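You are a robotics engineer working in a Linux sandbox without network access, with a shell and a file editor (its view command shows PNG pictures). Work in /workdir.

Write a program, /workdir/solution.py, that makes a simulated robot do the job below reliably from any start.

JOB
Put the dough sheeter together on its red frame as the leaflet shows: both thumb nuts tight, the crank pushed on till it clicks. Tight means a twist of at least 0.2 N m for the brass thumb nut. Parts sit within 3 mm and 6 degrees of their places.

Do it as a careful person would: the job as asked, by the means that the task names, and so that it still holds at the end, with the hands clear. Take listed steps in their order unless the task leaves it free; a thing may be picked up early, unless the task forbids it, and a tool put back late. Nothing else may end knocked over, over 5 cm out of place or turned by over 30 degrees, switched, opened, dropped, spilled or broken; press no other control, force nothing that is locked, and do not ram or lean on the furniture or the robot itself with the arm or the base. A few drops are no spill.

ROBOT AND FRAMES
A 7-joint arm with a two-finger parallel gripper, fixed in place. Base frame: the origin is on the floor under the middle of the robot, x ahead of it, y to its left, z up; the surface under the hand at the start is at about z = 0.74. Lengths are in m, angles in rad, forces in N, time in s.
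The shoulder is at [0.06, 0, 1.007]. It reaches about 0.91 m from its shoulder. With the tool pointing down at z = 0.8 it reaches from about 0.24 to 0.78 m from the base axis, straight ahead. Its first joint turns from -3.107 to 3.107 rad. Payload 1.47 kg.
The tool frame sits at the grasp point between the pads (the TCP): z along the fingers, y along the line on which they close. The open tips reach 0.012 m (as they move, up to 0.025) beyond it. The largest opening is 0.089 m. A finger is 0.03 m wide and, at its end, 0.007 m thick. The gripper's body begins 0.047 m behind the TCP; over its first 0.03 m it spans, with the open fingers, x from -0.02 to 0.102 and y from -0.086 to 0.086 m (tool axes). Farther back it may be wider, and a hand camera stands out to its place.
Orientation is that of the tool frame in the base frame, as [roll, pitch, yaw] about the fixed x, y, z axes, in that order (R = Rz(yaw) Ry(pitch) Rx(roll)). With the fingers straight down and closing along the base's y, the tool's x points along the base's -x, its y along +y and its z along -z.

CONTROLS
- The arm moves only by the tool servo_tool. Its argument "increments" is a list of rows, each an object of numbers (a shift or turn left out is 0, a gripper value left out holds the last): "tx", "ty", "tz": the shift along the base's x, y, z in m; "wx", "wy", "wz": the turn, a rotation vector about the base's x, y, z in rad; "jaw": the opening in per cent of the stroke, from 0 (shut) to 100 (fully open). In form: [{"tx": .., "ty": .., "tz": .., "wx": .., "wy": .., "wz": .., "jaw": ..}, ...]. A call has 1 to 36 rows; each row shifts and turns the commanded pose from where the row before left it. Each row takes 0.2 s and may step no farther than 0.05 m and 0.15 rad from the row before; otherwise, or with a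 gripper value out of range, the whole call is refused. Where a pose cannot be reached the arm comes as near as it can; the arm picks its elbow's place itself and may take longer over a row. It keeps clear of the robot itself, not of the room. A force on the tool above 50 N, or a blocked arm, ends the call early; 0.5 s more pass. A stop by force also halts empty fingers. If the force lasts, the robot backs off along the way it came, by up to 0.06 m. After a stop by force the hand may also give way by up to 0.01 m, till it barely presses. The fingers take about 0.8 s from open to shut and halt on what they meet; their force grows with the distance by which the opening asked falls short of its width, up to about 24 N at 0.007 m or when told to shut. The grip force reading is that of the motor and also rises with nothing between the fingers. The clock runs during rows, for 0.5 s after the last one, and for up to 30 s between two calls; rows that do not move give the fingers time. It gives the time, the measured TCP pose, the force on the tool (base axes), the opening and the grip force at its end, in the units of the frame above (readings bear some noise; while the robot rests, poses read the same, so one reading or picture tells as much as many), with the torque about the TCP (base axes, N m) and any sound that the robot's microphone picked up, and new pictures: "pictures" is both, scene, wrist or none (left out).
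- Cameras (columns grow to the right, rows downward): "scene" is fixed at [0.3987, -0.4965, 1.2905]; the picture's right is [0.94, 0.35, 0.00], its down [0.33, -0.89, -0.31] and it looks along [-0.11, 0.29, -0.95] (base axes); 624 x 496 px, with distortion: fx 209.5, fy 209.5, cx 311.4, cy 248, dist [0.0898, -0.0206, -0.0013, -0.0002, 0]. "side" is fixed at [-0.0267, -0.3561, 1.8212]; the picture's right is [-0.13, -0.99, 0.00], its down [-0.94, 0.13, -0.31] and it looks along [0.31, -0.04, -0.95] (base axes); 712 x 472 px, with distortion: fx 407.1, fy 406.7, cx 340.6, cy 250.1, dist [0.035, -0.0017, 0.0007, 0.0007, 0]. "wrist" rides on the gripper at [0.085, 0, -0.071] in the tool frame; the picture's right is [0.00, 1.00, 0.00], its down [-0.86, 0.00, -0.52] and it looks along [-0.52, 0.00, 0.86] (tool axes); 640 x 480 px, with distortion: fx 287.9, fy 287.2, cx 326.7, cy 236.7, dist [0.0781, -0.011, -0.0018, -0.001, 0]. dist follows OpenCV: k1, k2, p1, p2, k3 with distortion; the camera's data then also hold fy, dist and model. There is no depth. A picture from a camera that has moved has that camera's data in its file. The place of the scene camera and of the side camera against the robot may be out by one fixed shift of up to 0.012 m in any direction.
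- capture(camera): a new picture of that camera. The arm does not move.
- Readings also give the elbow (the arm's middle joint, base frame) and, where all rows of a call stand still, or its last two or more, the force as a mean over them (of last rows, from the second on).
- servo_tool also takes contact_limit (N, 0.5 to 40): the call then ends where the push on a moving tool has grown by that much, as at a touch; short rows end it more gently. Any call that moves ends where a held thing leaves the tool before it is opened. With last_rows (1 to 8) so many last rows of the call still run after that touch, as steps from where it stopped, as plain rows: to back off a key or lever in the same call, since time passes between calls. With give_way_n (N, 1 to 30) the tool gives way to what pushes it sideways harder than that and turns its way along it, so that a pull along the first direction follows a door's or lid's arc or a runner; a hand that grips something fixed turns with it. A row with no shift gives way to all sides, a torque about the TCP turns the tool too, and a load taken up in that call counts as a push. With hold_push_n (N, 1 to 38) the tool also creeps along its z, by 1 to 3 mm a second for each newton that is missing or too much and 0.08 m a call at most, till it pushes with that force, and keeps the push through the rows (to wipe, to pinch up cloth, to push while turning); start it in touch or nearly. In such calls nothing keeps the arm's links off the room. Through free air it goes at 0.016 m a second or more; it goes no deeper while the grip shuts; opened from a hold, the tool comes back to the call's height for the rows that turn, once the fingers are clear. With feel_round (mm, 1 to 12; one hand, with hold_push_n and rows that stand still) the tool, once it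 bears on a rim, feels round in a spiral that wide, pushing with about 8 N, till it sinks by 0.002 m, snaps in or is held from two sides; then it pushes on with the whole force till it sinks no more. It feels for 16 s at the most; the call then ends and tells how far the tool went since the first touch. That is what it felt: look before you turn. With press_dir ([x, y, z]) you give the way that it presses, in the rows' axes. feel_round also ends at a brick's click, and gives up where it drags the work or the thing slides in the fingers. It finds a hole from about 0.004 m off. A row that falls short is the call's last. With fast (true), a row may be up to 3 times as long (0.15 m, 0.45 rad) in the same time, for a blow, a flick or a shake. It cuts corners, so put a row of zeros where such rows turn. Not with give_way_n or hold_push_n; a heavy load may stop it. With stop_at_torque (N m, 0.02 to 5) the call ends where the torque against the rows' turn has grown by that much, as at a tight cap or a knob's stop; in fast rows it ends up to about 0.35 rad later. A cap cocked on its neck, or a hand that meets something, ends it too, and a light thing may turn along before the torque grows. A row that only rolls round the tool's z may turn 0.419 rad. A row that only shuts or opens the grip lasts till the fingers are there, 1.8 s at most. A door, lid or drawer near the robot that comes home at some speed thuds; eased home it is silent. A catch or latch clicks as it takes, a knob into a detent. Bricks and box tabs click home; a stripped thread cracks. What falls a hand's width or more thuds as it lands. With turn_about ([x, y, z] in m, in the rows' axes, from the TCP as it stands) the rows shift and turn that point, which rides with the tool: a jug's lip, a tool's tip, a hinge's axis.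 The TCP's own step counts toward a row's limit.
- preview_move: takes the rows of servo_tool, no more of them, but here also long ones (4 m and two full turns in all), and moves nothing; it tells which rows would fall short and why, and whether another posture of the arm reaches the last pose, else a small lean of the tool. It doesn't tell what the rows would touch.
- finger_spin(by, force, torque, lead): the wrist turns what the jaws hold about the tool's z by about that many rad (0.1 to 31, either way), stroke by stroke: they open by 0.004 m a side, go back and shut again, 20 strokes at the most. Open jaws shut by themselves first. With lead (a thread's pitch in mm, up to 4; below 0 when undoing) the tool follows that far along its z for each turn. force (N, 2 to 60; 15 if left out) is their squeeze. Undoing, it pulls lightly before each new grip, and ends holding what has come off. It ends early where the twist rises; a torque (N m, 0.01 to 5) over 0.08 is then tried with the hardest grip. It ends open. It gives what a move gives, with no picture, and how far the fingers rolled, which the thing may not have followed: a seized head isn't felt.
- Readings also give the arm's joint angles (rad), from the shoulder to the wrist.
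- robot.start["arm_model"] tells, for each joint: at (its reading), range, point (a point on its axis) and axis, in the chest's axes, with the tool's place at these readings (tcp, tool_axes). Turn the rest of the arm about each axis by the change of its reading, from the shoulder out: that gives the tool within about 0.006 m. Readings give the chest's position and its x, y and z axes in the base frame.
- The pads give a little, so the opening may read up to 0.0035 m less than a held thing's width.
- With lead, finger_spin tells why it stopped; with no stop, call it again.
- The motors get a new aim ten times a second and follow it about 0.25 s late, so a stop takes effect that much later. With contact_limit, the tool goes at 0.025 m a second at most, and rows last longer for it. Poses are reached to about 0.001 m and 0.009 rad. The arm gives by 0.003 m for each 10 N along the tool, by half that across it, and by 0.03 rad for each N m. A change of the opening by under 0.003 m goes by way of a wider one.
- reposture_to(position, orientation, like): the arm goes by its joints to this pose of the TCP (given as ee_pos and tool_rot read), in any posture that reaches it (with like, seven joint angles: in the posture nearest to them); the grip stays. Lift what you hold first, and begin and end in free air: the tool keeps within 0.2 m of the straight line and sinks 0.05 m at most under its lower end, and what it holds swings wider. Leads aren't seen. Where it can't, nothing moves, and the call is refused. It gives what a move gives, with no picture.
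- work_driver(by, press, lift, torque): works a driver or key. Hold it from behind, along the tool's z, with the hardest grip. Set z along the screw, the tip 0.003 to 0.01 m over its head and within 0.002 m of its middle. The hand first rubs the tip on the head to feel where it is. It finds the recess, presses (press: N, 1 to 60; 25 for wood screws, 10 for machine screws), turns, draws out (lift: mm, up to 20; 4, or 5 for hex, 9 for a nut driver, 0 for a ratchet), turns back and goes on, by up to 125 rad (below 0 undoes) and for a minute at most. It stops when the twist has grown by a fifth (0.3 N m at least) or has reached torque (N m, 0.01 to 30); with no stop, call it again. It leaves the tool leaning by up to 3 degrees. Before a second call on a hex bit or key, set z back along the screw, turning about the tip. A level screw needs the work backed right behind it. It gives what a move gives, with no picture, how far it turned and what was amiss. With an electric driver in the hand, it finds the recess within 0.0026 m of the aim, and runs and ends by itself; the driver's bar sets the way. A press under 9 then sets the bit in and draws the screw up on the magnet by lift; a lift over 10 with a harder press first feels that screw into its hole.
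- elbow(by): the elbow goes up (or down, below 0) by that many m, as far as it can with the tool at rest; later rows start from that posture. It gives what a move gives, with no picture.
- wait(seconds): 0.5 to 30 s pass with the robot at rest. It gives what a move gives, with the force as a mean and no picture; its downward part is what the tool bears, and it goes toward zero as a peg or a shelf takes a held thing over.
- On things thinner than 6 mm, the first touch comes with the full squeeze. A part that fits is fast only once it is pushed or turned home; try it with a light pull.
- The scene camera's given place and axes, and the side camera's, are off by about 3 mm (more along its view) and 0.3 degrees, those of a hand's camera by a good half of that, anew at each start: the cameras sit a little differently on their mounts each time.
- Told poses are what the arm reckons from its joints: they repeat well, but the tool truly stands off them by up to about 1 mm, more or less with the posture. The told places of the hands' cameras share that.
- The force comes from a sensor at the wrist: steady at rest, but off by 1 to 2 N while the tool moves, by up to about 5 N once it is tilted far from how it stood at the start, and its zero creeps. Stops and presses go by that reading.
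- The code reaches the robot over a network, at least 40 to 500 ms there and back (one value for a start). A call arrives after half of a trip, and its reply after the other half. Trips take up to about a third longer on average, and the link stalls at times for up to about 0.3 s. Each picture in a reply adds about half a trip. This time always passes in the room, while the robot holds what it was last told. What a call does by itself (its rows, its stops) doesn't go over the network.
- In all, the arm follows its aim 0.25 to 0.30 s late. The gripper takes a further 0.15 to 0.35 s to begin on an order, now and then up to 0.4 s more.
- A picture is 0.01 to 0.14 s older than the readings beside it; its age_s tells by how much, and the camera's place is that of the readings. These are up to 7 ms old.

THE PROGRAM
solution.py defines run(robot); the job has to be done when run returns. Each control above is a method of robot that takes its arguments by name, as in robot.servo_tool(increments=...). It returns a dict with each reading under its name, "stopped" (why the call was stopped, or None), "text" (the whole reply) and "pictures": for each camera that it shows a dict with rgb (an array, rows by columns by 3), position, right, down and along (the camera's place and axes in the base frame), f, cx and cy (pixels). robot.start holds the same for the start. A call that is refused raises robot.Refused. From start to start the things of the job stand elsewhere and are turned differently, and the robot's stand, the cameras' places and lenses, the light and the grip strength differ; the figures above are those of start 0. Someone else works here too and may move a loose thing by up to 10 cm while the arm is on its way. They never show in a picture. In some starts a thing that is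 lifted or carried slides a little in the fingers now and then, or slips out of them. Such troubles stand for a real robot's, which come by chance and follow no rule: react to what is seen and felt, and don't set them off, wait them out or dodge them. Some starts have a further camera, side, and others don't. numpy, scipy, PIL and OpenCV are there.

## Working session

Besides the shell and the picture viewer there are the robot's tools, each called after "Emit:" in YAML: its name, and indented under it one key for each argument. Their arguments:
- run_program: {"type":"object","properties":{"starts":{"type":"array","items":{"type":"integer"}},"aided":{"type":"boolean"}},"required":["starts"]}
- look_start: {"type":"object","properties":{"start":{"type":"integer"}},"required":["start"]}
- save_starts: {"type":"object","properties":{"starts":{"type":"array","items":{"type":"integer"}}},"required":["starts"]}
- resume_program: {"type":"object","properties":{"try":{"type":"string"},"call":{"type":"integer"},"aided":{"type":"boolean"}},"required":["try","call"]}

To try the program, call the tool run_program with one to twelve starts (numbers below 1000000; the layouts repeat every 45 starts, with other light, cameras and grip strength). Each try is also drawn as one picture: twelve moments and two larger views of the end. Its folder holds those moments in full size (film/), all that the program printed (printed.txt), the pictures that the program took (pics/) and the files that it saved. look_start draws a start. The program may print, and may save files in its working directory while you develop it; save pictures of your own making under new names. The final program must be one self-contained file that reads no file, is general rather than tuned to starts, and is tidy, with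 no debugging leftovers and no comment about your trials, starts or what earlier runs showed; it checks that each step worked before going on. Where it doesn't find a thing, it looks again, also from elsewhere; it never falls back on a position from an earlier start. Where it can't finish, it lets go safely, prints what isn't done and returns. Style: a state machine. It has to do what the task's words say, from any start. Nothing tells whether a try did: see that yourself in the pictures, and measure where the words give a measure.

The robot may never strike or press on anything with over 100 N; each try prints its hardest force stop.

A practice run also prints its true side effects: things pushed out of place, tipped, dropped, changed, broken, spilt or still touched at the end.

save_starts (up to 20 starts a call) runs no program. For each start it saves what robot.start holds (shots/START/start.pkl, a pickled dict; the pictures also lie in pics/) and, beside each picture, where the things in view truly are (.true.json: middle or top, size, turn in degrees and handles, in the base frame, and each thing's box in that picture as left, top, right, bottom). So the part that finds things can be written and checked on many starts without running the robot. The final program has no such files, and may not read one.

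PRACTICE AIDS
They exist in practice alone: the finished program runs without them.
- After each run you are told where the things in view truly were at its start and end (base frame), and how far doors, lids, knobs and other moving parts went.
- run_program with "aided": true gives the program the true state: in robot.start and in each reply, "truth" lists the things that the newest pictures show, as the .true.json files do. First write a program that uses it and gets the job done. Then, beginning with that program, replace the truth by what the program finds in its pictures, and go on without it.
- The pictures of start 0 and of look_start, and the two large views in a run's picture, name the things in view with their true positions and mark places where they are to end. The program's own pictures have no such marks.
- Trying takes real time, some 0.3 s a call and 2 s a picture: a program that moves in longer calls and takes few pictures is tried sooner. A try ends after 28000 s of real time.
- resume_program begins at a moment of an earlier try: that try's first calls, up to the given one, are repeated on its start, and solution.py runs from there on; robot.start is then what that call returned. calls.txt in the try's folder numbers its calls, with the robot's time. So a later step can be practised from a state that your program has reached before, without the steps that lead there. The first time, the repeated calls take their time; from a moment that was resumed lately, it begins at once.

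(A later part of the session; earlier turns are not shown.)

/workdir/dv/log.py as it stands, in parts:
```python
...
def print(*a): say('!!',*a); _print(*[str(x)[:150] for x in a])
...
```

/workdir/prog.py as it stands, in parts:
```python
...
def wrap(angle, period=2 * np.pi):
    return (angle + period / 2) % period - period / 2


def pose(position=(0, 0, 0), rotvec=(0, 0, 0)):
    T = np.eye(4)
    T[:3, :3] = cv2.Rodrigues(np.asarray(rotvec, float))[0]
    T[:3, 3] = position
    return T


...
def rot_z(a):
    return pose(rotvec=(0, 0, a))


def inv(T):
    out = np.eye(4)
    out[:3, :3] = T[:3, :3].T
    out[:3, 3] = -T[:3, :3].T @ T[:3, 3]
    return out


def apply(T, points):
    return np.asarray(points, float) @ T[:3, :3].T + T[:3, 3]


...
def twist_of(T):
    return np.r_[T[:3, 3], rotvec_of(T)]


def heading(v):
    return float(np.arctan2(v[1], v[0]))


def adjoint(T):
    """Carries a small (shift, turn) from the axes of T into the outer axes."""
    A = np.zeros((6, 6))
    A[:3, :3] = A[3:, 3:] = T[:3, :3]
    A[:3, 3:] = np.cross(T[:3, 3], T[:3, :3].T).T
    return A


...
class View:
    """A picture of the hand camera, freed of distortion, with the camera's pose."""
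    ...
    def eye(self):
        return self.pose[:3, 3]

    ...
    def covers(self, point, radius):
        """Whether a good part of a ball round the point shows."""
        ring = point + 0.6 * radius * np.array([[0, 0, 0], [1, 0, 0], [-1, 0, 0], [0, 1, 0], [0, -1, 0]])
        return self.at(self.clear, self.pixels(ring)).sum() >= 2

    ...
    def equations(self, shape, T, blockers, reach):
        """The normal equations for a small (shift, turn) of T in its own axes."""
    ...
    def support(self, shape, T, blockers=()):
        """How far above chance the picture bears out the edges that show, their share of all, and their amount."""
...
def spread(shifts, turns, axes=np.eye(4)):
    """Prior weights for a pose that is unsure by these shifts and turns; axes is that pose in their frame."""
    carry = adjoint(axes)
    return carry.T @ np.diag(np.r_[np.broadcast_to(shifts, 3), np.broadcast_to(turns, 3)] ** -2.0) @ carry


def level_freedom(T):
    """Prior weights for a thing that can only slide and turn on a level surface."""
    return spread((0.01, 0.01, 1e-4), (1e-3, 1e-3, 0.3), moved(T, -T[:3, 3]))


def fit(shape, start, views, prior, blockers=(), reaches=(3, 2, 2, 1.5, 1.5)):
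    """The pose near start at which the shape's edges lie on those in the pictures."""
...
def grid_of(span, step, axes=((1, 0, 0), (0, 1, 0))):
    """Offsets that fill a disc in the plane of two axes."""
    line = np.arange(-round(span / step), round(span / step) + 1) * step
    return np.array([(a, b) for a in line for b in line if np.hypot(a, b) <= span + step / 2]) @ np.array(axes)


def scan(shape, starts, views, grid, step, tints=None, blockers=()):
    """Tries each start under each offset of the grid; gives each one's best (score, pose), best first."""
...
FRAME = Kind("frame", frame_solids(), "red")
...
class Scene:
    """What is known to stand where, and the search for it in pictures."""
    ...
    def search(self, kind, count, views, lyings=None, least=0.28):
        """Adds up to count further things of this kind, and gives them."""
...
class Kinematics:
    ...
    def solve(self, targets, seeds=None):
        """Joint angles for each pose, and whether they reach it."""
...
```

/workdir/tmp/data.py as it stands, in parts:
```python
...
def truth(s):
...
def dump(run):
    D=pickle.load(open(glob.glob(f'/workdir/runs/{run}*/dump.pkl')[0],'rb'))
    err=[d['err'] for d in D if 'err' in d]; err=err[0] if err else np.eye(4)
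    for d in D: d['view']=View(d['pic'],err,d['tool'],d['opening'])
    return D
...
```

```bash
cd /workdir && sed -n 330,610p src/h_job.py; cat dv/log.py; cat tmp/data.py
```

```text
        self.move([hover], still=1, picture=True)
        view = self.arm.view()
        self.scene.things.remove(part)
        lyings = [shift(*-part.middle[:2]) @ part.pose]
        if part.kind is WHITE and abs(part.pose[2, 2]) > 0.99:
            lyings = part.kind.usual
        rating, place = self.scene.match(part.kind, part.middle, [view], lyings, 0.008)
        if part.kind is not WHITE:
            unturned = self.scene.match(part.kind, part.middle, [view], lyings, 0.008, np.radians(np.arange(-9, 10, 3)))
            rating, place = unturned if unturned[0] > rating - 0.05 else (rating, place)
        self.scene.things.append(part)
        self.note("look", rating, twist_of(inv(part.pose) @ place) * 1000)
        if rating < 0.28:
            self.lose(fallen=False)
            raise Trouble("it is not where it was")
        turned_over = place[2, 2] * part.pose[2, 2] < -0.9
        part.pose = place
        plan = self.planner.transfer(part, place, self.alike_goals(self.plan.place.goal))
        if turned_over or not plan:
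            self.part = None
            raise Trouble("it lies otherwise than it seemed")
        self.plan = plan
        change = twist_of(inv(pick.tool) @ self.plan.pick.tool)
        if np.linalg.norm(change[:3]) < 0.02 and np.linalg.norm(change[3:]) < 0.3:
            return self.grasp
        self.setbacks += 1
        return self.approach if self.setbacks <= MOST_SETBACKS else self.finish

    def grasp(self):
        arm, pick, grasp = self.arm, self.plan.pick, self.plan.grasp
        self.planner.spurned.append(grasp)
        self.move([moved(pick.tool, (arm.tool[2, 3] - pick.tool[2, 3] - 0.02) * UP)], opening=pick.opening)
        self.move([pick.tool], step=0.005, contact_limit=8)
        arm.set_opening(0)
        if not self.holding():
            raise Trouble("the fingers did not close on the part")
        self.held = inv(grasp.pose)
        self.held[[0, 2], 3] += (inv(arm.tool) @ pick.tool)[[0, 2], 3]
        self.place, self.misfits = self.plan.place, 0
        self.move([moved(arm.tool, 0.01 * UP), moved(arm.tool, 0.04 * UP)], step=[0.005, 0.015], still=1, picture=True)
        return self.carry

    def holding(self):
        width = self.plan.grasp.width
        return max(0.0004, width - 0.005) < self.arm.opening < width + 0.003

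    # ------------------------------------------------------------ states: putting it in place

    def carry(self):
        """Takes the part to its goal, or to a free spot where it no longer sits well in the fingers."""
        part, planner = self.part, self.planner
        if not self.holding():
            raise Trouble("it left the fingers")
        self.see_held(self.arm.view())
        grasp = Grasp(inv(self.held), self.plan.grasp.width, 0.0)
        goals = self.alike_goals(self.goal)
        slide = twist_of(self.held @ self.plan.grasp.pose)
        if self.misfits >= 2:
            place = None
        elif self.misfits == 0 and np.linalg.norm(slide[:3]) < 0.002 and np.linalg.norm(slide[3:]) < 0.03:
            place = self.place
        else:
            place = planner.placing(part, grasp, goals, slack=0.002)
        for spot in [] if place else planner.free_spots(part):
            place = place or planner.placing(part, grasp, planner.stages(part.kind, spot, LOOK_ALIKES[part.kind]),
                                             slack=0.007)
        if not place:
            raise Trouble("there is no place for it as it is held")
        self.place = place
        staging = self.goal.seat is None
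        self.travel(self.target(0.03 if staging else self.step.entry + 0.01), picture=True)
        return self.set_down if staging else self.align

    def set_down(self):
        """Puts the part on the table, to be taken afresh."""
        self.see_held(self.arm.view())
        self.arm.follow([self.target(0.006), self.target(-0.004)], step=[0.005, 0.001], contact_limit=3)
        if not self.holding() or self.height() > 0.008:
            self.scene.mark_taken(apply(self.goal.pose, self.part.shape.middle))
            self.misfits = 2
            raise Trouble("it did not reach the table")
        return self.release

    def align(self):
        arm = self.arm
        for _ in range(3):
            view = arm.view()
            self.see_held(view)
            self.see_frame([view])
            target = self.target(self.step.entry + 0.005)
            near = np.linalg.norm((target - arm.tool)[:3, 3]) < 0.02
            self.note("miss", self.miss())
            self.move([target], step=0.005, still=1, picture=not near, contact_limit=8)
            if near:
                break
        return {NUT: self.start_nut, CRANK: self.push_on}.get(self.part.kind, self.insert)

    def lower(self, heights, steps, limit=6):
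        """Brings the part toward its seat till it touches."""
        self.arm.follow([self.target(height) for height in heights], step=steps, contact_limit=limit, give_way_n=3)
        self.note("lower", self.miss())
        if not self.holding():
            raise Trouble("it left the fingers")

    def feel(self, push):
        """Feels round on a rim for the way in, then eases the push."""
        for options in (dict(hold_push_n=push, feel_round=3), dict(hold_push_n=1)):
            self.arm.follow([], still=4, press_dir=(-self.out).tolist(), **options)
            self.note("felt", self.miss())

    def insert(self):
        entry = self.step.entry
        self.lower([entry + 0.002, entry - 0.003, 0.003, -0.003], [0.005, 0.001, 0.005, 0.001])
        if 0.003 < self.height() < entry + 0.005:
            self.feel(8)
        if self.height() > 0.003:
            raise Trouble("it did not reach its seat")
        return self.release

    def start_nut(self):
        """Sets the nut on the start of its thread."""
        arm, entry = self.arm, self.step.entry
        self.lower([entry + 0.002, 0.003], [0.003, 0.001], 3)
        if entry - 0.003 < self.height() < entry + 0.005:
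            self.feel(5)
        if self.height() > entry - 0.003:
            raise Trouble("it did not go onto its stud")
        foot = apply(arm.tool, self.held[:3, 3] * [1, 0, 1])
        self.round_nut = shift(*foot) @ rot_z(heading(arm.tool[:3, 1]) + np.pi / 2) @ shift(z=NUT_TO_TOOL) @ DOWN
        arm.set_opening(self.place.opening)
        self.leave_part(self.tighten)
        return self.tighten

    def tighten(self):
        """Turns the nut down till the twist rises to the torque."""
        arm = self.arm
        if np.linalg.norm((arm.tool - self.round_nut)[:3, 3]) > 0.025:
            self.travel(moved(self.round_nut, 0.04 * UP), self.place.opening)
        self.move([self.round_nut], step=0.003, still=1, contact_limit=6)
        for _ in range(6):
            stopped = arm.spin(by=20, lead=THREAD_PITCH_MM, torque=NUT_TORQUE)
            self.note("spun", (arm.tool[:3, 3] - self.part.pose[:3, 3] - NUT_TO_TOOL * UP) * 1000)
            if stopped and "rose to the torque" in stopped:
                self.pending = self.check
                self.withdraw()
                return self.check
            if arm.tool[2, 3] < self.part.pose[2, 3] + NUT_TO_TOOL - 0.001:
                arm.rise_to(self.part.pose[2, 3] + NUT_TO_TOOL + 0.002)
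        self.setbacks += 2
        raise Trouble("it does not get tight")

    def push_on(self):
        """Pushes the crank onto the roller's end till it clicks."""
        arm, entry = self.arm, self.step.entry
        self.lower([entry + 0.002, -0.004], [0.003, 0.001], 5)
        if 0.004 < self.height() < entry + 0.005:
            self.feel(6)
        for limit in (8, 15):
            if not arm.heard("snap", "click") and self.height() < entry - 0.003:
                self.lower([-0.006], 0.001, limit)
        if not arm.heard("snap", "click") and not self.holds_fast():
            raise Trouble("it did not click")
        return self.release

    def holds_fast(self):
        """Tries the part with a light pull."""
        return self.height() < 0.003 and self.arm.follow([self.target(0.008)], step=0.001, contact_limit=3) is not None

    def leave_part(self, pending):
        """From now on the part counts as standing at its goal, and the work goes on with the pending state."""
        self.part.pose, self.part.seat = self.goal.pose, self.goal.seat
        self.held, self.pending = None, pending
        self.planner.spurned.clear()

    def withdraw(self):
        back = [moved(self.arm.tool, length * self.out) for length in (0.01, 0.04)]
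        above = moved(back[1], max(0.0, CLEAR_HEIGHT - back[1][2, 3]) * UP)
        self.move(back + [above], step=[0.005, 0.015, 0.02], still=1, picture=True)

    def release(self):
        self.arm.follow([], still=3, give_way_n=2)
        self.arm.set_opening(self.place.opening)
        self.leave_part(None if self.goal.seat is None else self.tick_off if self.part.kind is CRANK else self.check)
        self.withdraw()
        return self.pending or self.choose

    def sitting(self, part, views):
        """How well the pictures bear out the part in its seat; and another pose near it, if that fits them better."""
        blockers, out = self.scene.blockers(part), way_out(part, Goal(part.pose, 0.0, part.seat))
        seated = backing(part.shape, fit(part.shape, part.pose, views, spread(0.001, 0.02), blockers), views, blockers)
        others = [fit(part.shape, moved(part.pose, height * out), views, spread(0.003, 0.1), blockers, (5, 4, 3, 2, 2, 1.5))
                  for height in np.arange(0, self.step.entry + 0.004, 0.004)]
        rating, other = max(((backing(part.shape, T, views, blockers).rating, T) for T in others), key=lambda item: item[0])
        off = twist_of(inv(part.pose) @ other)
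        self.note("check", np.array([seated.rating, rating]), off * 1000, seated.amount)
        astray = np.linalg.norm(off[:3]) > 0.003 or np.linalg.norm(off[3:]) > 0.1
        return seated.rating, other if astray and rating > max(0.25, seated.rating + 0.08) else None

    def check(self):
        """Sees that the part sits in its seat, from several sides where one picture leaves a doubt."""
        part, views = self.part, [self.arm.view()]
        self.see_frame(views)
        rating, other = self.sitting(part, views)
        if rating < 0.25 or other is not None:
            rating, other = self.sitting(part, views + self.look_round(part.middle, 0.97))
        if part.kind is NUT:
            if other is not None:
                self.pending = self.tighten
                raise Trouble("it is not down on the bridge")
        elif other is not None:
            part.pose, part.seat, self.pending = other, None, None
            raise Trouble("it does not sit in its seat")
        elif rating < 0.12:
            self.lose(fallen=True)
            raise Trouble("it does not show in its seat")
        return self.tick_off

    def tick_off(self):
        seats = self.step.seats
        seats.pop(int(np.argmin([np.linalg.norm((self.part.seat - seat)[:2, 3]) for seat in seats])))
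        self.setbacks, self.pending = 0, None
        return self.choose

    def finish(self):
        """Says what is left undone, and lifts the hand clear."""
        left = [f"{len(step.seats)} x {step.kind.name}" for step in self.steps if step.seats]
        print("not done: " + ", ".join(left) if left else "the sheeter is put together")
        self.arm.rise_to(TABLE_Z + 0.3)
        return None

    # ------------------------------------------------------------ states: after a setback

    def recover(self):
        """Gets the hand clear, then takes the work up again from what is known."""
        arm = self.arm
        if self.held is not None:
            self.part.pose = arm.tool @ self.held
            if self.holding():
                self.misfits += 1 if self.setbacks <= MOST_SETBACKS else 2
                arm.follow([moved(arm.tool, np.clip(self.step.entry + 0.008 - self.height(), 0, 0.1) * self.out)], step=0.005)
            else:
                self.lose(fallen=True)
        if self.held is None and self.plan and arm.opening < self.plan.pick.opening - 0.004:
            arm.set_opening(self.plan.grasp.width + 0.008)
        arm.rise_to(CLEAR_HEIGHT, 0.015)
        arm.straighten()
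        if not self.frame_seen:
            return self.find_frame if self.frame else self.survey
        if self.held is not None:
            return self.carry
        if self.setbacks > MOST_SETBACKS:
            return self.finish
        return self.pending or (self.find if self.missing else self.choose)

    def find_frame(self):
        frame, scene = self.frame, self.scene
        views = self.look_round(frame.middle, 1.0)
        everything, scene.things = scene.things, [t for t in scene.things if t.seat is None and t is not frame]
        yaws = np.radians(np.arange(-45, 46, 3))
        rating, place = scene.match(FRAME, frame.middle, views, [shift(*-frame.middle[:2]) @ frame.pose], 0.13, yaws)
        scene.things = everything
        if rating < 0.15:
            raise Trouble("the frame does not show")
        self.set_frame(place)
        return self.recover

    def give_up(self):
        """Lowers what is still held till it rests on something, and opens the fingers."""
        if self.held is not None:
            self.arm.follow([moved(self.arm.tool, (TABLE_Z - self.arm.tool[2, 3]) * UP)], step=0.005, contact_limit=3)
            self.arm.set_opening(self.arm.opening + 0.008)
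        return self.finish


def run(robot):
    Job(robot).run()
import pickle,time,traceback
np.set_printoptions(precision=2,suppress=True,linewidth=200)
LOG=open('log.txt','w')
def say(*a):
    _print(*[round(x,2) if isinstance(x,float) else (np.array(x) if isinstance(x,tuple) and x and isinstance(x[0],float) else x) for x in a],file=LOG,flush=True)
DUMP=[]; CALLS=[0]; SHOTS=[]
class Spy:
    def __init__(s,r): s.r=r; s.start=r.start; s.Refused=r.Refused
    def __getattr__(s,n):
        def call(**k):
            r=getattr(s.r,n)(**k); CALLS[0]+=1
            rows=k.get('increments',[]); o={a:b for a,b in k.items() if a not in('increments','pictures','position','orientation','like')}
            if 'ee_pos' in r:
                extra=[l for l in r['text'].split('\n') if l.split(':')[0] not in ('t','ee_pos','tool_rot','wrist_force','mean force','ft_torque','gripper_width','finger_force','joint angles','elbow','chest position','chest axes',"joints allow a turn about the tool's z of")]
                say(f"   #{CALLS[0]} t{r['t']} {n[:5]}{len(rows)}",o or '',np.array(r['ee_pos'])*1000,'F',np.array(r['wrist_force']),'M',np.array(r['ft_torque']),f"w{r['gripper_width']*1000:.1f}",'q357',np.array(r['joint angles'])[2::2],'el',round(r['elbow'][2],2),'PIC' if r['pictures'] else '',' | '.join(extra).replace('the force on the tool changed by as much as was asked; the commanded pose now lies on the row\'s line, as far along as the tool got','TOUCH')[:400])
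            return r
        return call
Job.note=lambda self,*a: say('  ',*a)
_view=Arm.view
def view(self):
    v=_view(self); v.call=CALLS[0]; SHOTS.append(v)
    DUMP.append(dict(call=v.call,pic=self.reply['pictures']['wrist'],tool=self.tool,opening=self.opening)); return v
Arm.view=view
def draw(job,v,name):
    im=np.clip(v.image,0,255).astype(np.uint8)
    for t in job.scene.things:
        if t.kind in (LEAFLET,TIN) or v.covers(t.middle,t.shape.radius) or t is job.part:
            for p in v.outline(t.shape,t.pose,job.scene.blockers(t),500)[1]: im[int(p[1]+.5),int(p[0]+.5)]=(0,255,255) if t is job.part else (0,255,0)
    cv2.putText(im,name,(5,20),0,0.6,(255,255,0),2); cv2.imwrite(f'v_{name}.jpg',im[...,::-1],[1,92])
STOP=globals().get('STOP')
KINDS={k.name:k for k in (FRAME,LEAFLET,REST,TIN,TRAY,WHITE,BLUE,DRIVE,IDLER,FEED,BRIDGE,NUT,CRANK)}
def plain(x):
    if hasattr(x,'_fields'): return (type(x).__name__,[plain(y) for y in x])
    return x
def named(x):
    if isinstance(x,tuple): return globals()[x[0]](*[named(y) for y in x[1]])
    return x
def freeze(job,state):
    th=job.scene.things
    return dict(state=state and state.__name__,things=[(t.kind.name,t.pose,t.seat) for t in th],part=th.index(job.part) if job.part in th else None,chroma=job.scene.chroma,top=np.packbits(job.scene.top),bare=np.packbits(job.scene.bare),
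        steps=[s.seats for s in job.steps],plan=plain(job.plan),place=plain(job.place),held=job.held,err=job.arm.camera_error,chain=job.arm.chain.__dict__)
def thaw(job,d):
    sc=job.scene=Scene.__new__(Scene); sc.log=[]; sc.things=[]; sc.chroma=d['chroma']; sc.top=np.unpackbits(d['top']).reshape(MAP_SIZE[::-1])
    sc.bare=np.unpackbits(d.get('bare',d['top'])).reshape(MAP_SIZE[::-1]); job.frame_seen=True
    for n,p,s in d['things']: sc.add(KINDS[n],p).seat=s
    job.arm.chain.__dict__.update(d['chain'])
    job.frame=sc.things[0]; job.planner=Planner(job.arm.chain,sc); job.part=sc.things[d['part']] if d['part'] is not None else None
    job.steps=job.steps[-len(d['steps']):]
    for s,seats in zip(job.steps,d['steps']): s.seats=seats
    job.plan,job.place,job.held,job.arm.camera_error=named(d['plan']),named(d['place']),d['held'],d['err']
    return getattr(job,globals().get('STATE') or d['state'])
_print=print
def print(*a): say('!!',*a); _print(*[str(x)[:150] for x in a])
def run(robot):
    if 'FROZEN' in globals() and 'arm_model' not in robot.start: robot.start['arm_model']=FROZEN['model']
    job=Job(Spy(robot)); state=thaw(job,FROZEN) if 'FROZEN' in globals() else job.survey; CALLS[0]=globals().get('CALL0',0); t0=time.process_time()
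    try:
        while state:
            name=state.__name__
            say(f'== {name} {job.step.kind.name if job.steps else ""} cpu{time.process_time()-t0:.0f} MB{__import__("resource").getrusage(0).ru_maxrss//1024}')
            state=job.advance(state) if hasattr(job,'advance') else state()
            if name=='survey':
                say('cam',twist_of(job.arm.camera_error)*1000,' '.join(f"{k.name.replace(' ','')[:5]}{r[0]*100:.0f}" for k,r in job.scene.log))
            if name in('choose','approach') and job.plan:
                p=job.plan; say(f'   plan {p.cost:.1f} grasp {p.grasp.cost:.1f} pick {p.pick.cost:.1f} tilt {np.degrees(tilt_of(p.pick.tool)):.0f} open {p.pick.opening*1000:.0f} place {p.place.cost:.1f} tilt {np.degrees(tilt_of(p.place.tool)):.0f}')
            if name in ('choose','align') and job.plan: pickle.dump(freeze(job,state),open(f'st_{CALLS[0]}.pkl','wb'))
            if SHOTS and job.scene:
                for v in (SHOTS if name in('survey','find','review') else SHOTS[-1:]): draw(job,v,f'{v.call:03d}_{name}')
                SHOTS.clear()
                DUMP[-1].update(state=name,err=job.arm.camera_error,things=[(t.kind.name,t.pose,t.seat,t is job.part) for t in job.scene.things],held=job.held,grasp=job.plan and tuple(job.plan.grasp))
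            if STOP and STOP(job,state) or job.setbacks>globals().get('SB',5): break
    except Exception:
        say(traceback.format_exc()); print(traceback.format_exc()[-100:])
        if SHOTS and job.scene: draw(job,SHOTS[-1],f'{SHOTS[-1].call:03d}_error')
    pickle.dump(DUMP,open('dump.pkl','wb'))
    print('left:',[(s.kind.name,len(s.seats)) for s in job.steps][:2])
import sys; sys.path.insert(0,'/workdir')
from prog import *
import pickle,json,glob
STARTS=[0,1,2,3,6,7,8,9,10,11,12,13]
def toolof(r):
    T=pose(r['ee_pos']); T[:3,:3]=Rotation.from_euler('xyz',r['tool_rot']).as_matrix(); return T
def viewof(r,err=np.eye(4)): return View(r['pictures']['wrist'],err,toolof(r),r['gripper_width'])
def survey(s):
    st,log=pickle.load(open(sorted(glob.glob(f'/workdir/runs/*_start{s}/survey.pkl'))[-1],'rb'))
    return st,[viewof(r) for r in log]
def truth(s):
    best={}
    L=max((json.load(open(f))['things'] for f in glob.glob(f'/workdir/shots/{s}/pics/*.true.json')),key=len)
    out=[]
    for t in L:
        n=t['name']; c=t['centre']; T=pose((c[0],c[1],0.74),(0,0,np.radians(t['yaw'])))
        k={'sheeter frame':'frame','crumb tray':'tray','long drive roller':'drive','short roller':'idler','white bearing block':'white','blue gap block':'blue','feed table':'table','top bridge':'bridge','brass thumb nut':'nut','crank':'crank'}[n]
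        if k=='white' and t['tilt']>90: T=T@shift(0,0,0.02)@rot_x(np.pi)
        if k=='crank': T=T@shift(-0.02)
        if k=='drive': T=T@rot_z(-np.pi/2)@shift(-0.011,0,0.0227)
        if k=='idler': T=T@rot_z(-np.pi/2)@shift(0,0,0.0227)
        out.append((k,T))
    return out
SH=dict(frame=Shape(frame_solids()),tray=Shape(tray_solids()),drive=Shape(roller_solids(True)),idler=Shape(roller_solids(False)),white=Shape(block_solids(20,False),1),blue=Shape(block_solids(31.5,True),1),table=Shape(table_solids()),bridge=Shape(bridge_solids()),nut=Shape(nut_solids(),1),crank=Shape(crank_solids(),1.5))
def overlay(v,items,k=1,box=None,gain=1):
    im=np.clip(v.image*gain,0,255).astype(np.uint8); x0,y0=0,0
    if box is not None: x0,y0,x1,y1=box; im=im[y0:y1,x0:x1]
    im=cv2.resize(im,None,fx=k,fy=k,interpolation=cv2.INTER_CUBIC)
    for it in items:
        S,T=it[:2]; px=v.outline(S,T,it[2] if len(it)>2 else ())[1]
        for p in px:
            q=(p-[x0,y0]+0.5)*k-0.5; cv2.circle(im,(int(q[0]*16),int(q[1]*16)),8,(0,255,0),-1,cv2.LINE_AA,4)
    return im
def save(ims,cols,f='/workdir/tmp/a.png'):
    ims=list(ims)
    while len(ims)%cols: ims.append(ims[0]*0)
    cv2.imwrite(f,np.vstack([np.hstack(ims[i:i+cols]) for i in range(0,len(ims),cols)])[...,::-1])
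np.set_printoptions(precision=2,suppress=True,linewidth=200)
KINDS={k.name:k for k in (FRAME,LEAFLET,REST,TIN,TRAY,WHITE,BLUE,DRIVE,IDLER,FEED,BRIDGE,NUT,CRANK)}
def dump(run):
    D=pickle.load(open(glob.glob(f'/workdir/runs/{run}*/dump.pkl')[0],'rb'))
    err=[d['err'] for d in D if 'err' in d]; err=err[0] if err else np.eye(4)
    for d in D: d['view']=View(d['pic'],err,d['tool'],d['opening'])
    return D
def scene_at(D,i):
    sc=Scene([d['view'] for d in D[:11]])
    for n,p,s,_ in D[i]['things']: sc.add(KINDS[n],p).seat=s
    return sc
def chain(run):
    return Kinematics(pickle.load(open('/workdir/shots/2/start.pkl','rb')))
def job_at(run,call):
    import os; cwd=os.getcwd(); os.chdir('/workdir/tmp')
    import solution as S; os.chdir(cwd)
    class R: start=pickle.load(open('/workdir/shots/2/start.pkl','rb')); Refused=KeyError
    job=S.Job(R); S.thaw(job,pickle.load(open(glob.glob(f'/workdir/runs/{run}*/st_{call}.pkl')[0],'rb'))); return S,job
def mapim(S,job,spots=()):
    sc=job.scene; im=np.dstack([sc.top*80+sc.bare*80]*3).astype(np.uint8)
    for t in sc.things:
        for p in apply(t.pose,t.shape.probes): cv2.circle(im,((p[:2]-MAP_CORNER)/MAP_CELL).astype(int).tolist(),1,(255,255,0) if t is job.part else (255,0,0),-1)
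    for p in spots: cv2.circle(im,((p[:2]-MAP_CORNER)/MAP_CELL).astype(int).tolist(),4,(0,255,0),-1)
    cv2.circle(im,((-MAP_CORNER)/MAP_CELL).astype(int).tolist(),6,(0,0,255),-1)
    return im[::-1]
```

```bash
cd /workdir && ls runs | tail -40; ls runs/*/dump.pkl runs/*/survey.pkl | head -80; cat ed.py build.py res.py lg.py m.py
```

```text
003_start1
004_start0
005_start0
006_start0
007_start0
007_start1
007_start10
007_start11
007_start12
007_start13
007_start2
007_start3
007_start6
007_start7
007_start8
007_start9
008_start1
008_start2
009_start1
009_start2
010_start2
011_start2
012_start2
013_start0
013_start2
014_start0
014_start2
015_start2
016_start2
017_start2
018_start2
019_start0
019_start1
019_start3
019_start4
020_start0
020_start1
020_start3
020_start4
021_start4
runs/007_start0/survey.pkl
runs/007_start1/survey.pkl
runs/007_start10/survey.pkl
runs/007_start11/survey.pkl
runs/007_start12/survey.pkl
runs/007_start13/survey.pkl
runs/007_start2/survey.pkl
runs/007_start3/survey.pkl
runs/007_start6/survey.pkl
runs/007_start7/survey.pkl
runs/007_start8/survey.pkl
runs/007_start9/survey.pkl
runs/009_start1/dump.pkl
runs/009_start2/dump.pkl
runs/011_start2/dump.pkl
runs/012_start2/dump.pkl
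runs/013_start0/dump.pkl
runs/013_start2/dump.pkl
runs/014_start0/dump.pkl
runs/014_start2/dump.pkl
runs/015_start2/dump.pkl
runs/016_start2/dump.pkl
runs/017_start2/dump.pkl
runs/018_start2/dump.pkl
runs/020_start0/dump.pkl
runs/020_start1/dump.pkl
runs/020_start3/dump.pkl
runs/020_start4/dump.pkl
runs/021_start4/dump.pkl
def sub(f,a,b):
    f='/workdir/src/'+f+'.py' if '.' not in f else f
    s=open(f).read(); assert a in s,(f,a); open(f,'w').write(s.replace(a,b))
def cut(f,a,b,new):
    f='/workdir/src/'+f+'.py' if '.' not in f else f
    s=open(f).read(); i=s.index(a); j=s.index(b,i) if b else len(s); open(f,'w').write(s[:i]+new+s[j:])
import glob,sys
s=''.join(open(f).read() for f in sorted(glob.glob('/workdir/src/*.py')))
open('/workdir/prog.py','w').write(s)
for f in sys.argv[1:]: s+='\n'+open(f).read()
open('/workdir/solution.py','w').write(s)
# res.py RUN CALL [STATE] [extra dev files]: builds solution.py that resumes from a saved state
import sys,pickle,base64,zlib,subprocess
run,call=sys.argv[1:3]; rest=sys.argv[3:]
state=[a for a in rest if not a.endswith('.py')]; files=[a for a in rest if a.endswith('.py')]
d=pickle.load(open(f'/workdir/runs/{run}/st_{call}.pkl','rb')); d['model']=pickle.load(open('/workdir/shots/0/start.pkl','rb'))['arm_model']
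open('/workdir/tmp/frozen.py','w').write(f"import pickle,base64,zlib\nFROZEN=pickle.loads(zlib.decompress(base64.b64decode({base64.b64encode(zlib.compress(pickle.dumps(d)))!r})))\nCALL0={call}\nSTATE={state[0] if state else None!r}\n")
subprocess.run(['python3','/workdir/build.py','/workdir/tmp/frozen.py',*files,'/workdir/dv/log.py']); print(d['state'])
# lg.py RUN [from-pattern] [n lines] : compact log
import sys,glob,re
f=sorted(glob.glob(f'/workdir/runs/{sys.argv[1]}*/log.txt'))
mode=sys.argv[2] if len(sys.argv)>2 else ''
for p in f:
    L=open(p).read().split('\n'); print('#####',p.split('/')[-2])
    L=[re.sub(r'\s+',' ',l).replace('[ ','[').replace('; the commanded pose is now the measured one','').replace('contact_limit','cl').replace("'",'') for l in L]
    if mode in('','s'):
        out=[];cur=''
        for l in L:
            if l.startswith('== choose') : out.append(cur); cur=''
            elif l.startswith('== approach'): cur+=' '+l[12:].split(' cpu')[0]+':'
            elif l.startswith(' plan') and 'plan' not in cur: cur+=' plan'+re.sub(r'grasp |pick |place |open \d+ |tilt ',lambda m:{'g':'g','p':'p','o':'','t':'/'}[m.group(0)[0]],l[5:]).replace(' /','/')
            elif l.startswith(' look'): cur+=' L'+l.split()[1]
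            elif l.startswith(' held'): cur+=' H'+l.split()[1]
            elif l.startswith((' lower',' felt',' spun')): cur+=' '+l.split()[0]+str([round(float(x),1) for x in re.findall(r'-?\d+\.?\d*',l)][:3]).replace(' ','')
            elif l.startswith(' check'): X=[float(x) for x in re.findall(r'-?\d+\.?\d*',l)]; cur+=f' C{X[0]}/{X[1]},{sum(x*x for x in X[2:5])**.5:.1f}mm,{sum(x*x for x in X[5:8])**.5:.0f}'
            elif l.startswith(('!!','cam',' sides','== find','== recover','== set_down','== finish','== give')) or 'Error' in l or 'File' in l: cur+=' '+l[:160]
            elif 'heard' in l: cur+=' '+l.split()[0]+re.search(r'heard: [^|]*',l).group(0)
            if 'passed its limit' in l: cur+=' '+l.split()[0]+'FORCESTOP'
        print('\n'.join(out+[cur]))
    else:
        a,b=map(int,mode.split('-')); on=False
        for l in L:
            m=re.match(r' #(\d+) ',l)
            if m: on=a<=int(m.group(1))<=b
            if on: print(re.sub(r'q357 \S+ \S+ \S+ el \S+','',l)[:420] if len(sys.argv)<4 else l[:420])
import sys,cv2,numpy as np,glob
# m.py run cols [crop=x0,y0,x1,y1] [k=scale] names...
run=sys.argv[1]; cols=int(sys.argv[2]); crop=None; k=1; ims=[]
for a in sys.argv[3:]:
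    if a.startswith('crop='): crop=list(map(int,a[5:].split(','))); continue
    if a.startswith('k='): k=float(a[2:]); continue
    if a.startswith('run='): run=a[4:]; continue
    fs=sorted(glob.glob(f'/workdir/runs/{run}*/'+(f'v_{a}*.jpg' if a[0]!='p' else f'pics/{a[1:]}*wrist.png')))
    for f in fs:
        im=cv2.imread(f)
        if crop: im=im[crop[1]:crop[3],crop[0]:crop[2]]
        im=cv2.resize(im,None,fx=k,fy=k,interpolation=cv2.INTER_CUBIC if k>1 else cv2.INTER_AREA)
        if crop or a[0]=='p': cv2.putText(im,f.split('/')[-1][:9],(5,20),0,0.6,(0,255,255),2)
        ims.append(im)
while len(ims)%cols: ims.append(ims[0]*0)
cv2.imwrite('/workdir/tmp/a.png',np.vstack([np.hstack(ims[i:i+cols]) for i in range(0,len(ims),cols)]))
```

```bash
cd /workdir && cat > tmp/t30.py <<'E'
from data import *
import time
def cal2(shape,start,views):
    own=[]
    for view in views:
        view.pose=view.told
        if not view.covers(apply(start,shape.middle),shape.radius): own.append(start); continue
        T=scan(shape,[start@rot_z(a) for a in (-0.016,-0.008,0,0.008,0.016)],[view],grid_of(0.009,0.001),0.001)[0][1]
        own.append(fit(shape,T,[view],spread((0.005,0.005,0.003),(0.004,0.004,0.05)),(),(3,3,2,2,1.5)))
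    T, error = start, np.eye(4)
    prior = np.zeros((12, 12))
    prior[:6, :6], prior[6:, 6:] = level_freedom(start), spread((0.002, 0.002, 0.004), 0.004)
    for n,reach in enumerate((2, 3, 3, 2, 2, 1.5, 1.5)):
        H, g = prior.copy(), -prior @ np.r_[twist_of(inv(start) @ T), twist_of(error)]
        for view,O in zip(views,own):
            view.pose = view.told @ error
            if n==0:
                dH, dg = view.equations(shape, O, (), reach); dg=dg+dH@twist_of(inv(T)@O)
            else: dH, dg = view.equations(shape, T, (), reach)
            carry = -adjoint(inv(T) @ view.pose)
            slack = dH @ carry @ np.linalg.inv(carry.T @ dH @ carry + spread(0.0004, 0.001)) @ carry.T
            both = np.c_[np.eye(6), carry]
            H, g = H + both.T @ (dH - slack @ dH) @ both, g + both.T @ (dg - slack @ dg)
        step = np.linalg.solve(H, g)
        T, error = T @ pose(step[:3], step[3:6]), error @ pose(step[6:9], step[9:])
    return T, error, own
for run in ['020_start0','020_start1','020_start3','020_start4','013_start2','009_start1']:
    D=dump(run); n=[i for i,d in enumerate(D) if 'things' in d][0]+1
    V=[View(d['pic'],np.eye(4),d['tool'],d['opening']) for d in D[:n]]
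    sc=Scene(V[:11]); F=sc.search(FRAME,1,V[:11],least=0.2)[0].pose
    s=int(run.split('start')[1]); tr=[T for k,T in truth(s) if k=='frame'][0]
    for name,f in (('old',calibrate),('new',cal2)):
        t=time.time(); r=f(FRAME.shape,F,V); T,e=r[:2]
        for v in V: v.pose=v.told@e
        d=twist_of(inv(tr)@T); d[5]=wrap(d[5],np.pi)
        print(run,n,name,'err',twist_of(e)*1000,'dT',d[[0,1,2,5]]*1000,np.array([v.support(FRAME.shape,T).rating for v in V[11:]]),round(time.time()-t,1))
    print(np.array([twist_of(inv(F)@O)*1000 for O in r[2][11:]]))
E
cd tmp && OMP_NUM_THREADS=1 python3 t30.py
```

```text
020_start0 14 old err [-0.5  -0.64  0.05  1.15 -0.85  1.51] dT [-1.28 -0.36  0.05  9.34] [0.51 0.49 0.47] 1.3
020_start0 14 new err [-0.59 -0.71  0.03  0.99 -0.63  1.61] dT [-1.31 -0.35  0.05  9.13] [0.51 0.49 0.47] 1.2
[[ 0.73 -1.52  0.5   1.02 -0.99 -1.04]
 [ 0.03 -0.81  0.51  1.04 -0.41 -1.74]
 [ 1.28 -0.15  0.31 -0.57 -0.92 -1.65]]
020_start1 14 old err [-0.97 -1.19  3.83 -2.72  3.82 -3.27] dT [-2.43  1.3   0.05  2.85] [0.27 0.53 0.19] 1.2
020_start1 14 new err [ 1.09  0.89  5.34  0.21  2.63 -0.91] dT [-0.74 -0.35  0.05 -0.2 ] [0.53 0.53 0.45] 1.5
[[-0.12  5.61  3.87  2.52  0.07 -1.11]
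 [-1.11 -0.4   3.51  1.81 -1.77 -0.34]
 [-6.84  2.96  3.72 -1.29  4.49 -2.19]]
020_start3 14 old err [-0.38  0.67 -1.14 -4.88  3.69  2.85] dT [ 0.69  0.28 -0.04 -4.64] [0.51 0.55 0.49] 1.3
020_start3 14 new err [-0.4   0.73 -1.15 -4.7   3.76  2.98] dT [ 0.68  0.29 -0.04 -4.79] [0.51 0.55 0.49] 1.4
[[-3.55  0.85 -1.8   5.43  4.17 11.74]
 [-1.29 -0.24 -1.75  3.8  -3.58 10.38]
 [-3.05 -2.55 -1.79 -6.69 -0.12  9.7 ]]Traceback (most recent call last):
  File "/workdir/tmp/t30.py", line 31, in <module>
    s=int(run.split('start')[1]); tr=[T for k,T in truth(s) if k=='frame'][0]
                                                   ~~~~~^^^
  File "/workdir/tmp/data.py", line 13, in truth
    L=max((json.load(open(f))['things'] for f in glob.glob(f'/workdir/shots/{s}/pics/*.true.json')),key=len)
ValueError: max() iterable argument is empty
```

```bash
cd /workdir && python3 lg.py 020_start0; python3 lg.py 020_start3;  python3 lg.py 020_start4 | tail -8 | cut -c1-1500; python3 lg.py 021 | cut -c1-1500
```

```text
##### 020_start0
 cam [-0.5 -0.64 0.05 1.15 -0.85 1.51] frame55 leafl50 tin28 topbr60 crumb57 blueb51 blueb49 thumb57 thumb52 short49 short42 longd16 rolle34 feedt66 feedt39 cran
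  sides [1.56 1.61]
 plan 3.3 g1.3 p1.3/0 p0.8/0 crumb tray: L0.61 H0.49 H0.46 H0.49 lower[0.3,-0.5,5.0] felt[-2.5,-1.1,-0.5] felt[-2.4,-1.2,0.4] C0.59/0.64,4.1mm,38
 plan 1.5 g0.4 p0.0/0 p1.1/0 white block: L0.53 H0.38 H0.53 H0.42 lower[0.5,0.4,0.2] C0.4/0.42,4.5mm,12
 plan 1.9 g0.7 p0.0/0 p1.3/0 white block: L0.42 H0.46 #61heard: thud  !! white block, carry: stopped in row 22: the held thing left the tool == recover white block cpu106 MB468 == find white block cpu106 MB468
 plan 17.9 g0.0 p0.5/20 p17.4/20 white block: L0.49 H0.63 == set_down white block cpu493 MB468 H0.6
 plan 16.0 g0.0 p0.9/30 p15.1/60 white block: L0.41 H0.52 == set_down white block cpu579 MB468 H0.52
 plan 8.9 g0.4 p1.6/40 p6.9/50 white block: L0.42 H0.52 H0.56 H0.56 lower[0.5,-0.1,1.6] C0.51/0.51,1.8mm,7
 plan 1.0 g0.0 p0.0/0 p1.0/12 long drive roller: L0.46 H0.52 H0.46 H0.48 lower[-0.2,-0.7,0.8] C0.5/0.5,0.9mm,50
 plan 0.7 g0.4 p0.1/10 p0.2/10 blue block: L0.56 H0.53 !! blue block, carry: stopped in row 7: the held thing left the tool == recover blue block cpu597 MB468 == find blue block cpu597 MB468
 plan 15.2 g0.3 p3.8/50 p11.1/40 blue block: L0.6 H0.64 == set_down blue block cpu619 MB468 H0.58
 plan 8.6 g0.7 p1.5/40 p6.4/50 blue block: L0.58 H0.55 H0.53 H0.52 lower[-0.2,0.4,-0.2] C0.46/0.46,0.7mm,37
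 plan 1.8 g0.4 p1.2/10 p0.2/10 blue block: L0.56 H0.6 H0.63 H0.59 lower[-0.4,0.4,0.2] C0.49/0.49,0.7mm,8
 plan 0.1 g0.0 p0.0/0 p0.1/0 short roller: L0.38 H0.52 H0.52 H0.52 lower[0.4,0.2,0.1] C0.54/0.54,0.8mm,17
 plan 2.4 g1.3 p0.4/20 p0.7/20 white block: L0.54 H0.57 H0.57 H0.57 lower[0.1,0.1,-0.1] C0.5/0.51,0.8mm,7
 plan 2.4 g1.3 p0.4/20 p0.7/20 white block: L0.49 H0.47 H0.51 H0.47 lower[-0.1,-0.5,-0.4] C0.51/0.53,1.4mm,14
 plan 0.8 g0.1 p0.8/0 p0.0/0 feed table: L0.29 H0.52 #211heard: thud  !! feed table, carry: stopped in row 12: the held thing left the tool == recover feed table cpu668 MB468 == find feed table cpu668 MB468
 plan 0.8 g0.1 p0.7/0 p0.0/0 feed table: L0.54 H0.56 H0.51 H0.62 lower[0.9,0.9,0.5] C0.57/0.56,2.1mm,26
 plan 1.0 g0.1 p1.0/0 p0.0/0 feed table: L0.54 H0.61 H0.58 H0.52 lower[0.3,-0.9,7.0] felt[-0.2,-4.3,4.2] felt[-1.2,-1.4,4.0] !! feed table, insert: it did not reach its seat == recover feed table cpu694 MB468 H0.51 H0.56 H0.57 lower[0.8,-0.3,0.7] C0.45/0.44,2.6mm,40
 plan 1.0 g0.1 p1.0/0 p0.0/0
 plan 2.0 g0.2 p1.6/10 p0.3/10 top bridge: L0.5 H0.57 H0.47 H0.45 lower[0.3,-0.2,0.4] C0.57/0.57,1.1mm,9
 plan 0.2 g0.0 p0.1/10 p0.1/10 thumb nut: L0.57 H0.35 H0.42 H0.37 lower[0.3,0.5,14.8] felt[-0.3,-0.0,5.5] felt[-0.3,-0.0,5.5] spun[-0.9,-0.4,2.2] spun[-1.2,-0.3,-0.4] spun[-2.2,-0.8,-2.2] C0.52/0.55,1.5mm,21
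 plan 0.4 g0.0 p0.1/10 p0.3/10 thumb nut: L0.55 H0.41 H0.47 H0.48 lower[-0.5,-0.0,14.2] felt[0.6,0.4,5.8] felt[0.6,0.3,5.8] spun[-1.2,-0.4,4.0] spun[-1.1,-1.0,3.5] spun[-2.3,0.9,3.7] spun[-0.7,0.7,4.5] C0.46/0.47,0.8mm,5
 plan 5.2 g0.0 p3.6/50 p1.6/40 crank: L0.41 H0.31 H0.35 H0.38 lower[-0.7,0.4,11.8] #316heard: snap  felt[-1.0,1.5,-0.7] felt[-1.0,1.2,-0.4] lower[-1.0,1.3,-0.8] lower[-0.9,1.0,-0.9]
 plan 5.2 g0.0 p3.6/50 p1.6/40 == finish crank cpu714 MB468 !! the sheeter is put together !! left: [(crank, 0)]
##### 020_start3
 cam [-0.38 0.67 -1.14 -4.88 3.69 2.85] frame49 leafl49 tin23 topbr63 crumb59 blueb52 blueb48 thumb70 thumb61 short51 short41 longd16 rolle31 feedt52 feedt40 cra
  sides [inf 4.09]
 plan 2.6 g1.3 p0.7/0 p0.7/0 crumb tray: L0.49 H0.39 H0.48 H0.45 lower[-0.2,-0.2,0.6] C0.64/0.65,1.8mm,11
 plan 2.2 g0.7 p0.2/0 p1.4/0 white block: L0.55 H0.56 H0.56 H0.61 lower[0.8,-0.1,-0.2] C0.49/0.48,1.4mm,6
 plan 3.5 g1.3 p0.6/10 p1.6/10 white block: L0.53 H0.51 H0.56 H0.55 lower[0.5,0.0,0.8] C0.55/0.55,0.7mm,9
 plan 0.8 g0.0 p0.1/0 p0.7/12 long drive roller: L0.51 H0.51 H0.51 H0.48 lower[0.4,-0.0,0.1] C0.49/0.49,4.1mm,37
 plan 0.7 g0.4 p0.1/10 p0.2/10 blue block: L0.59 H0.57 H0.49 H0.49 lower[0.2,-0.2,0.7] C0.48/0.48,1.1mm,22
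 plan 1.2 g0.7 p0.3/10 p0.2/10 blue block: L0.58 H0.57 H0.46 H0.45 lower[0.6,-0.5,0.2] C0.39/0.4,1.4mm,15
 plan 0.1 g0.0 p0.1/0 p0.0/0 short roller: L0.38 H0.44 H0.53 H0.49 lower[-0.9,0.5,0.3] C0.55/0.56,1.0mm,17
 plan 2.4 g1.3 p0.4/20 p0.8/20 white block: L0.51 H0.57 H0.46 H0.46 lower[-0.1,0.6,-0.4] C0.57/0.57,0.5mm,17
 plan 2.4 g1.3 p0.4/20 p0.8/20 white block: L0.47 H0.5 H0.48 H0.46 lower[-0.3,1.5,0.8] C0.53/0.53,0.4mm,4
 plan 0.8 g0.1 p0.7/0 p0.1/0 feed table: L0.58 H0.51 H0.46 H0.48 lower[1.8,-0.7,6.4] felt[5.1,0.6,4.2] felt[4.3,0.6,3.6] C0.55/0.54,1.7mm,22
 plan 0.9 g0.1 p0.7/0 p0.1/0 feed table: L0.33 H0.58 H0.41 H0.41 lower[0.9,0.4,7.0] felt[0.7,4.2,1.6] felt[0.8,4.2,1.6] C0.55/0.55,2.2mm,18
 plan 0.9 g0.1 p0.7/0 p0.1/0
 plan 0.2 g0.0 p0.2/0 p0.0/0 top bridge: L0.51 H0.54 H0.52 H0.37 lower[-0.1,-0.4,0.8] C0.57/0.57,0.9mm,3
 plan 0.0 g0.0 p0.0/0 p0.0/0 thumb nut: L0.55 H0.5 H0.58 H0.58 lower[0.4,-0.1,15.0] felt[-0.8,-0.2,5.9] felt[-0.8,-0.2,5.9] spun[-0.7,-0.0,2.8] spun[-1.2,-0.3,-0.5] spun[-1.4,-0.2,-2.9] C0.48/0.47,0.7mm,17
 plan 0.2 g0.0 p0.1/10 p0.1/10 thumb nut: L0.38 thumb nut: L0.58 H0.45 H0.44 H0.44 lower[0.4,0.3,6.0] spun[-1.3,-0.6,3.8] spun[-1.1,-0.7,2.4] spun[-0.9,-0.4,0.3] spun[-1.4,-0.1,-1.7] C0.43/0.44,0.6mm,8
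 plan 7.1 g0.0 p0.2/10 p6.9/10 crank: L0.47 H0.4 == set_down crank cpu220 MB491 H0.41
 plan 6.8 g0.0 p2.7/40 p4.1/50 crank: L0.58 H0.6 H0.5 H0.37 #244heard: snap  lower[-0.3,-1.1,-0.6]
 plan 6.8 g0.0 p2.7/40 p4.1/50 == finish crank cpu222 MB491 !! the sheeter is put together !! left: [(crank, 0)]
 plan 1.3 g0.0 p0.6/0 p0.7/12 long drive roller: L0.43 H0.49 H0.19 H0.44 lower[0.5,-0.3,0.5] C0.42/0.44,0.9mm,27
 plan 0.8 g0.4 p0.1/10 p0.3/10 blue block: L0.59 H0.42 H0.48 H0.45 lower[0.1,-0.2,0.4] C0.49/0.48,1.0mm,15
 plan 1.2 g0.4 p0.5/10 p0.4/10 blue block: L0.56 H0.49 H0.51 H0.52 lower[0.3,-0.5,-0.9] C0.44/0.45,0.8mm,20
 plan 0.1 g0.0 p0.1/0 p0.0/0 short roller: L0.36 H0.46 H0.46 H0.47 lower[-0.2,0.4,0.9] C0.5/0.5,0.5mm,14
 plan 2.4 g1.3 p0.4/20 p0.8/20 white block: L0.51 H0.52 H0.35 H0.38 lower[0.4,0.2,-0.4] C0.6/0.59,0.7mm,7
 plan 2.5 g1.3 p0.4/20 p0.8/20 white block: L0.54 H0.47 H0.4 H0.54 lower[0.6,0.6,-0.1] C0.56/0.56,0.6mm,7
 plan 0.9 g0.1 p0.7/0 p0.2/0 feed table: L0.53 H0.49 H0.49 H0.54 lower[-0.4,-0.1,-0.5] C0.54/0.56,2.9mm,24
 plan 1.0 g0.1 p0.8/0 p0.2/0 feed table: L0.6 H0.52 H0.54 H0.58 lower[1.5,-0.3,6.1] felt[1.2,0.3,4.8] felt[-1.4,-0.8,4.9] !! feed table, insert: it did not reach its seat == recover feed table cpu211 MB504 H0.65 H0.52 H0.64 lower[0.4,0.3,6.3] felt[4.1,1.8,3.3] felt[2.1,4.9,3.6] !! feed table, insert: it did not reach its seat == recover feed table cpu214 MB504 H0.55 !! feed table, carry: there is no place for it as it is held == recover feed table cpu215 MB504 H0.61 !! feed table, carry: there is no place for it as it is held == recover feed table cpu216 MB504 H0.6 !! feed table, carry: there is no place for it as it is held == recover feed table cpu216 MB504 H0.61 !! feed table, carry: there is no place for it as it is held !! left: [(feed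 table, 1), (top bridge, 1)]
##### 021_start4
  File "solution.py", line 1910, in run  File "solution.py", line 1301, in advance  File "solution.py", line 1944, in survey  raise KeyError KeyError !! n advance  File "solution.py", line 1944, in survey  raise KeyError KeyError !! left: [(crumb tray, 1), (white block, 2)]
```

```bash
cd /workdir && ls shots; ls shots/4 shots/5 shots/14 2>&1 | head -30; cat > tmp/t31.py <<'E'
from data import *
for s in range(20):
    try: tr=truth(s)
    except Exception as e: print(s,'none'); continue
    print(s,len(tr),[(k,(T[:2,3]*1000).round().astype(int).tolist(),round(np.degrees(heading(T[:3,0])))) for k,T in tr if k in('frame','crank')])
E
cd tmp; python3 t31.py; ls ../runs/020_start4/st_* | tail -3
```

```text
0
1
10
11
12
13
14
15
16
17
18
19
2
3
4
5
6
7
8
9
shots/14:
pics
start.pkl

shots/4:
pics
start.pkl

shots/5:
pics
start.pkl
0 16 [('frame', [467, -375], -147), ('crank', [109, -624], -21)]
1 16 [('frame', [558, -50], -90), ('crank', [502, -238], 170)]
2 16 [('frame', [487, -24], -84), ('crank', [624, 5], 67)]
3 16 [('frame', [586, 13], 21), ('crank', [384, -94], -167)]
4 none
5 none
6 16 [('frame', [575, 45], -180), ('crank', [342, -247], 83)]
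7 16 [('frame', [538, -22], -12), ('crank', [348, -314], -165)]
8 16 [('frame', [597, 160], 90), ('crank', [836, -21], -159)]
9 16 [('frame', [487, 82], 155), ('crank', [464, -334], -51)]
10 16 [('frame', [674, -16], 95), ('crank', [503, -363], 89)]
11 16 [('frame', [588, 30], 176), ('crank', [449, -289], 120)]
12 16 [('frame', [604, -81], -79), ('crank', [453, 34], -143)]
13 16 [('frame', [636, 144], -90), ('crank', [562, -82], -159)]
14 16 [('frame', [584, -76], -106), ('crank', [448, -295], 88)]
15 16 [('frame', [546, 21], -109), ('crank', [716, -288], 151)]
16 16 [('frame', [539, -51], -89), ('crank', [359, 68], -62)]
17 16 [('frame', [431, -338], -54), ('crank', [368, -163], -112)]
18 16 [('frame', [555, -1], -5), ('crank', [706, -301], 60)]
19 16 [('frame', [591, 31], -92), ('crank', [455, -470], -131)]
../runs/020_start4/st_81.pkl
../runs/020_start4/st_90.pkl
../runs/020_start4/st_94.pkl
```

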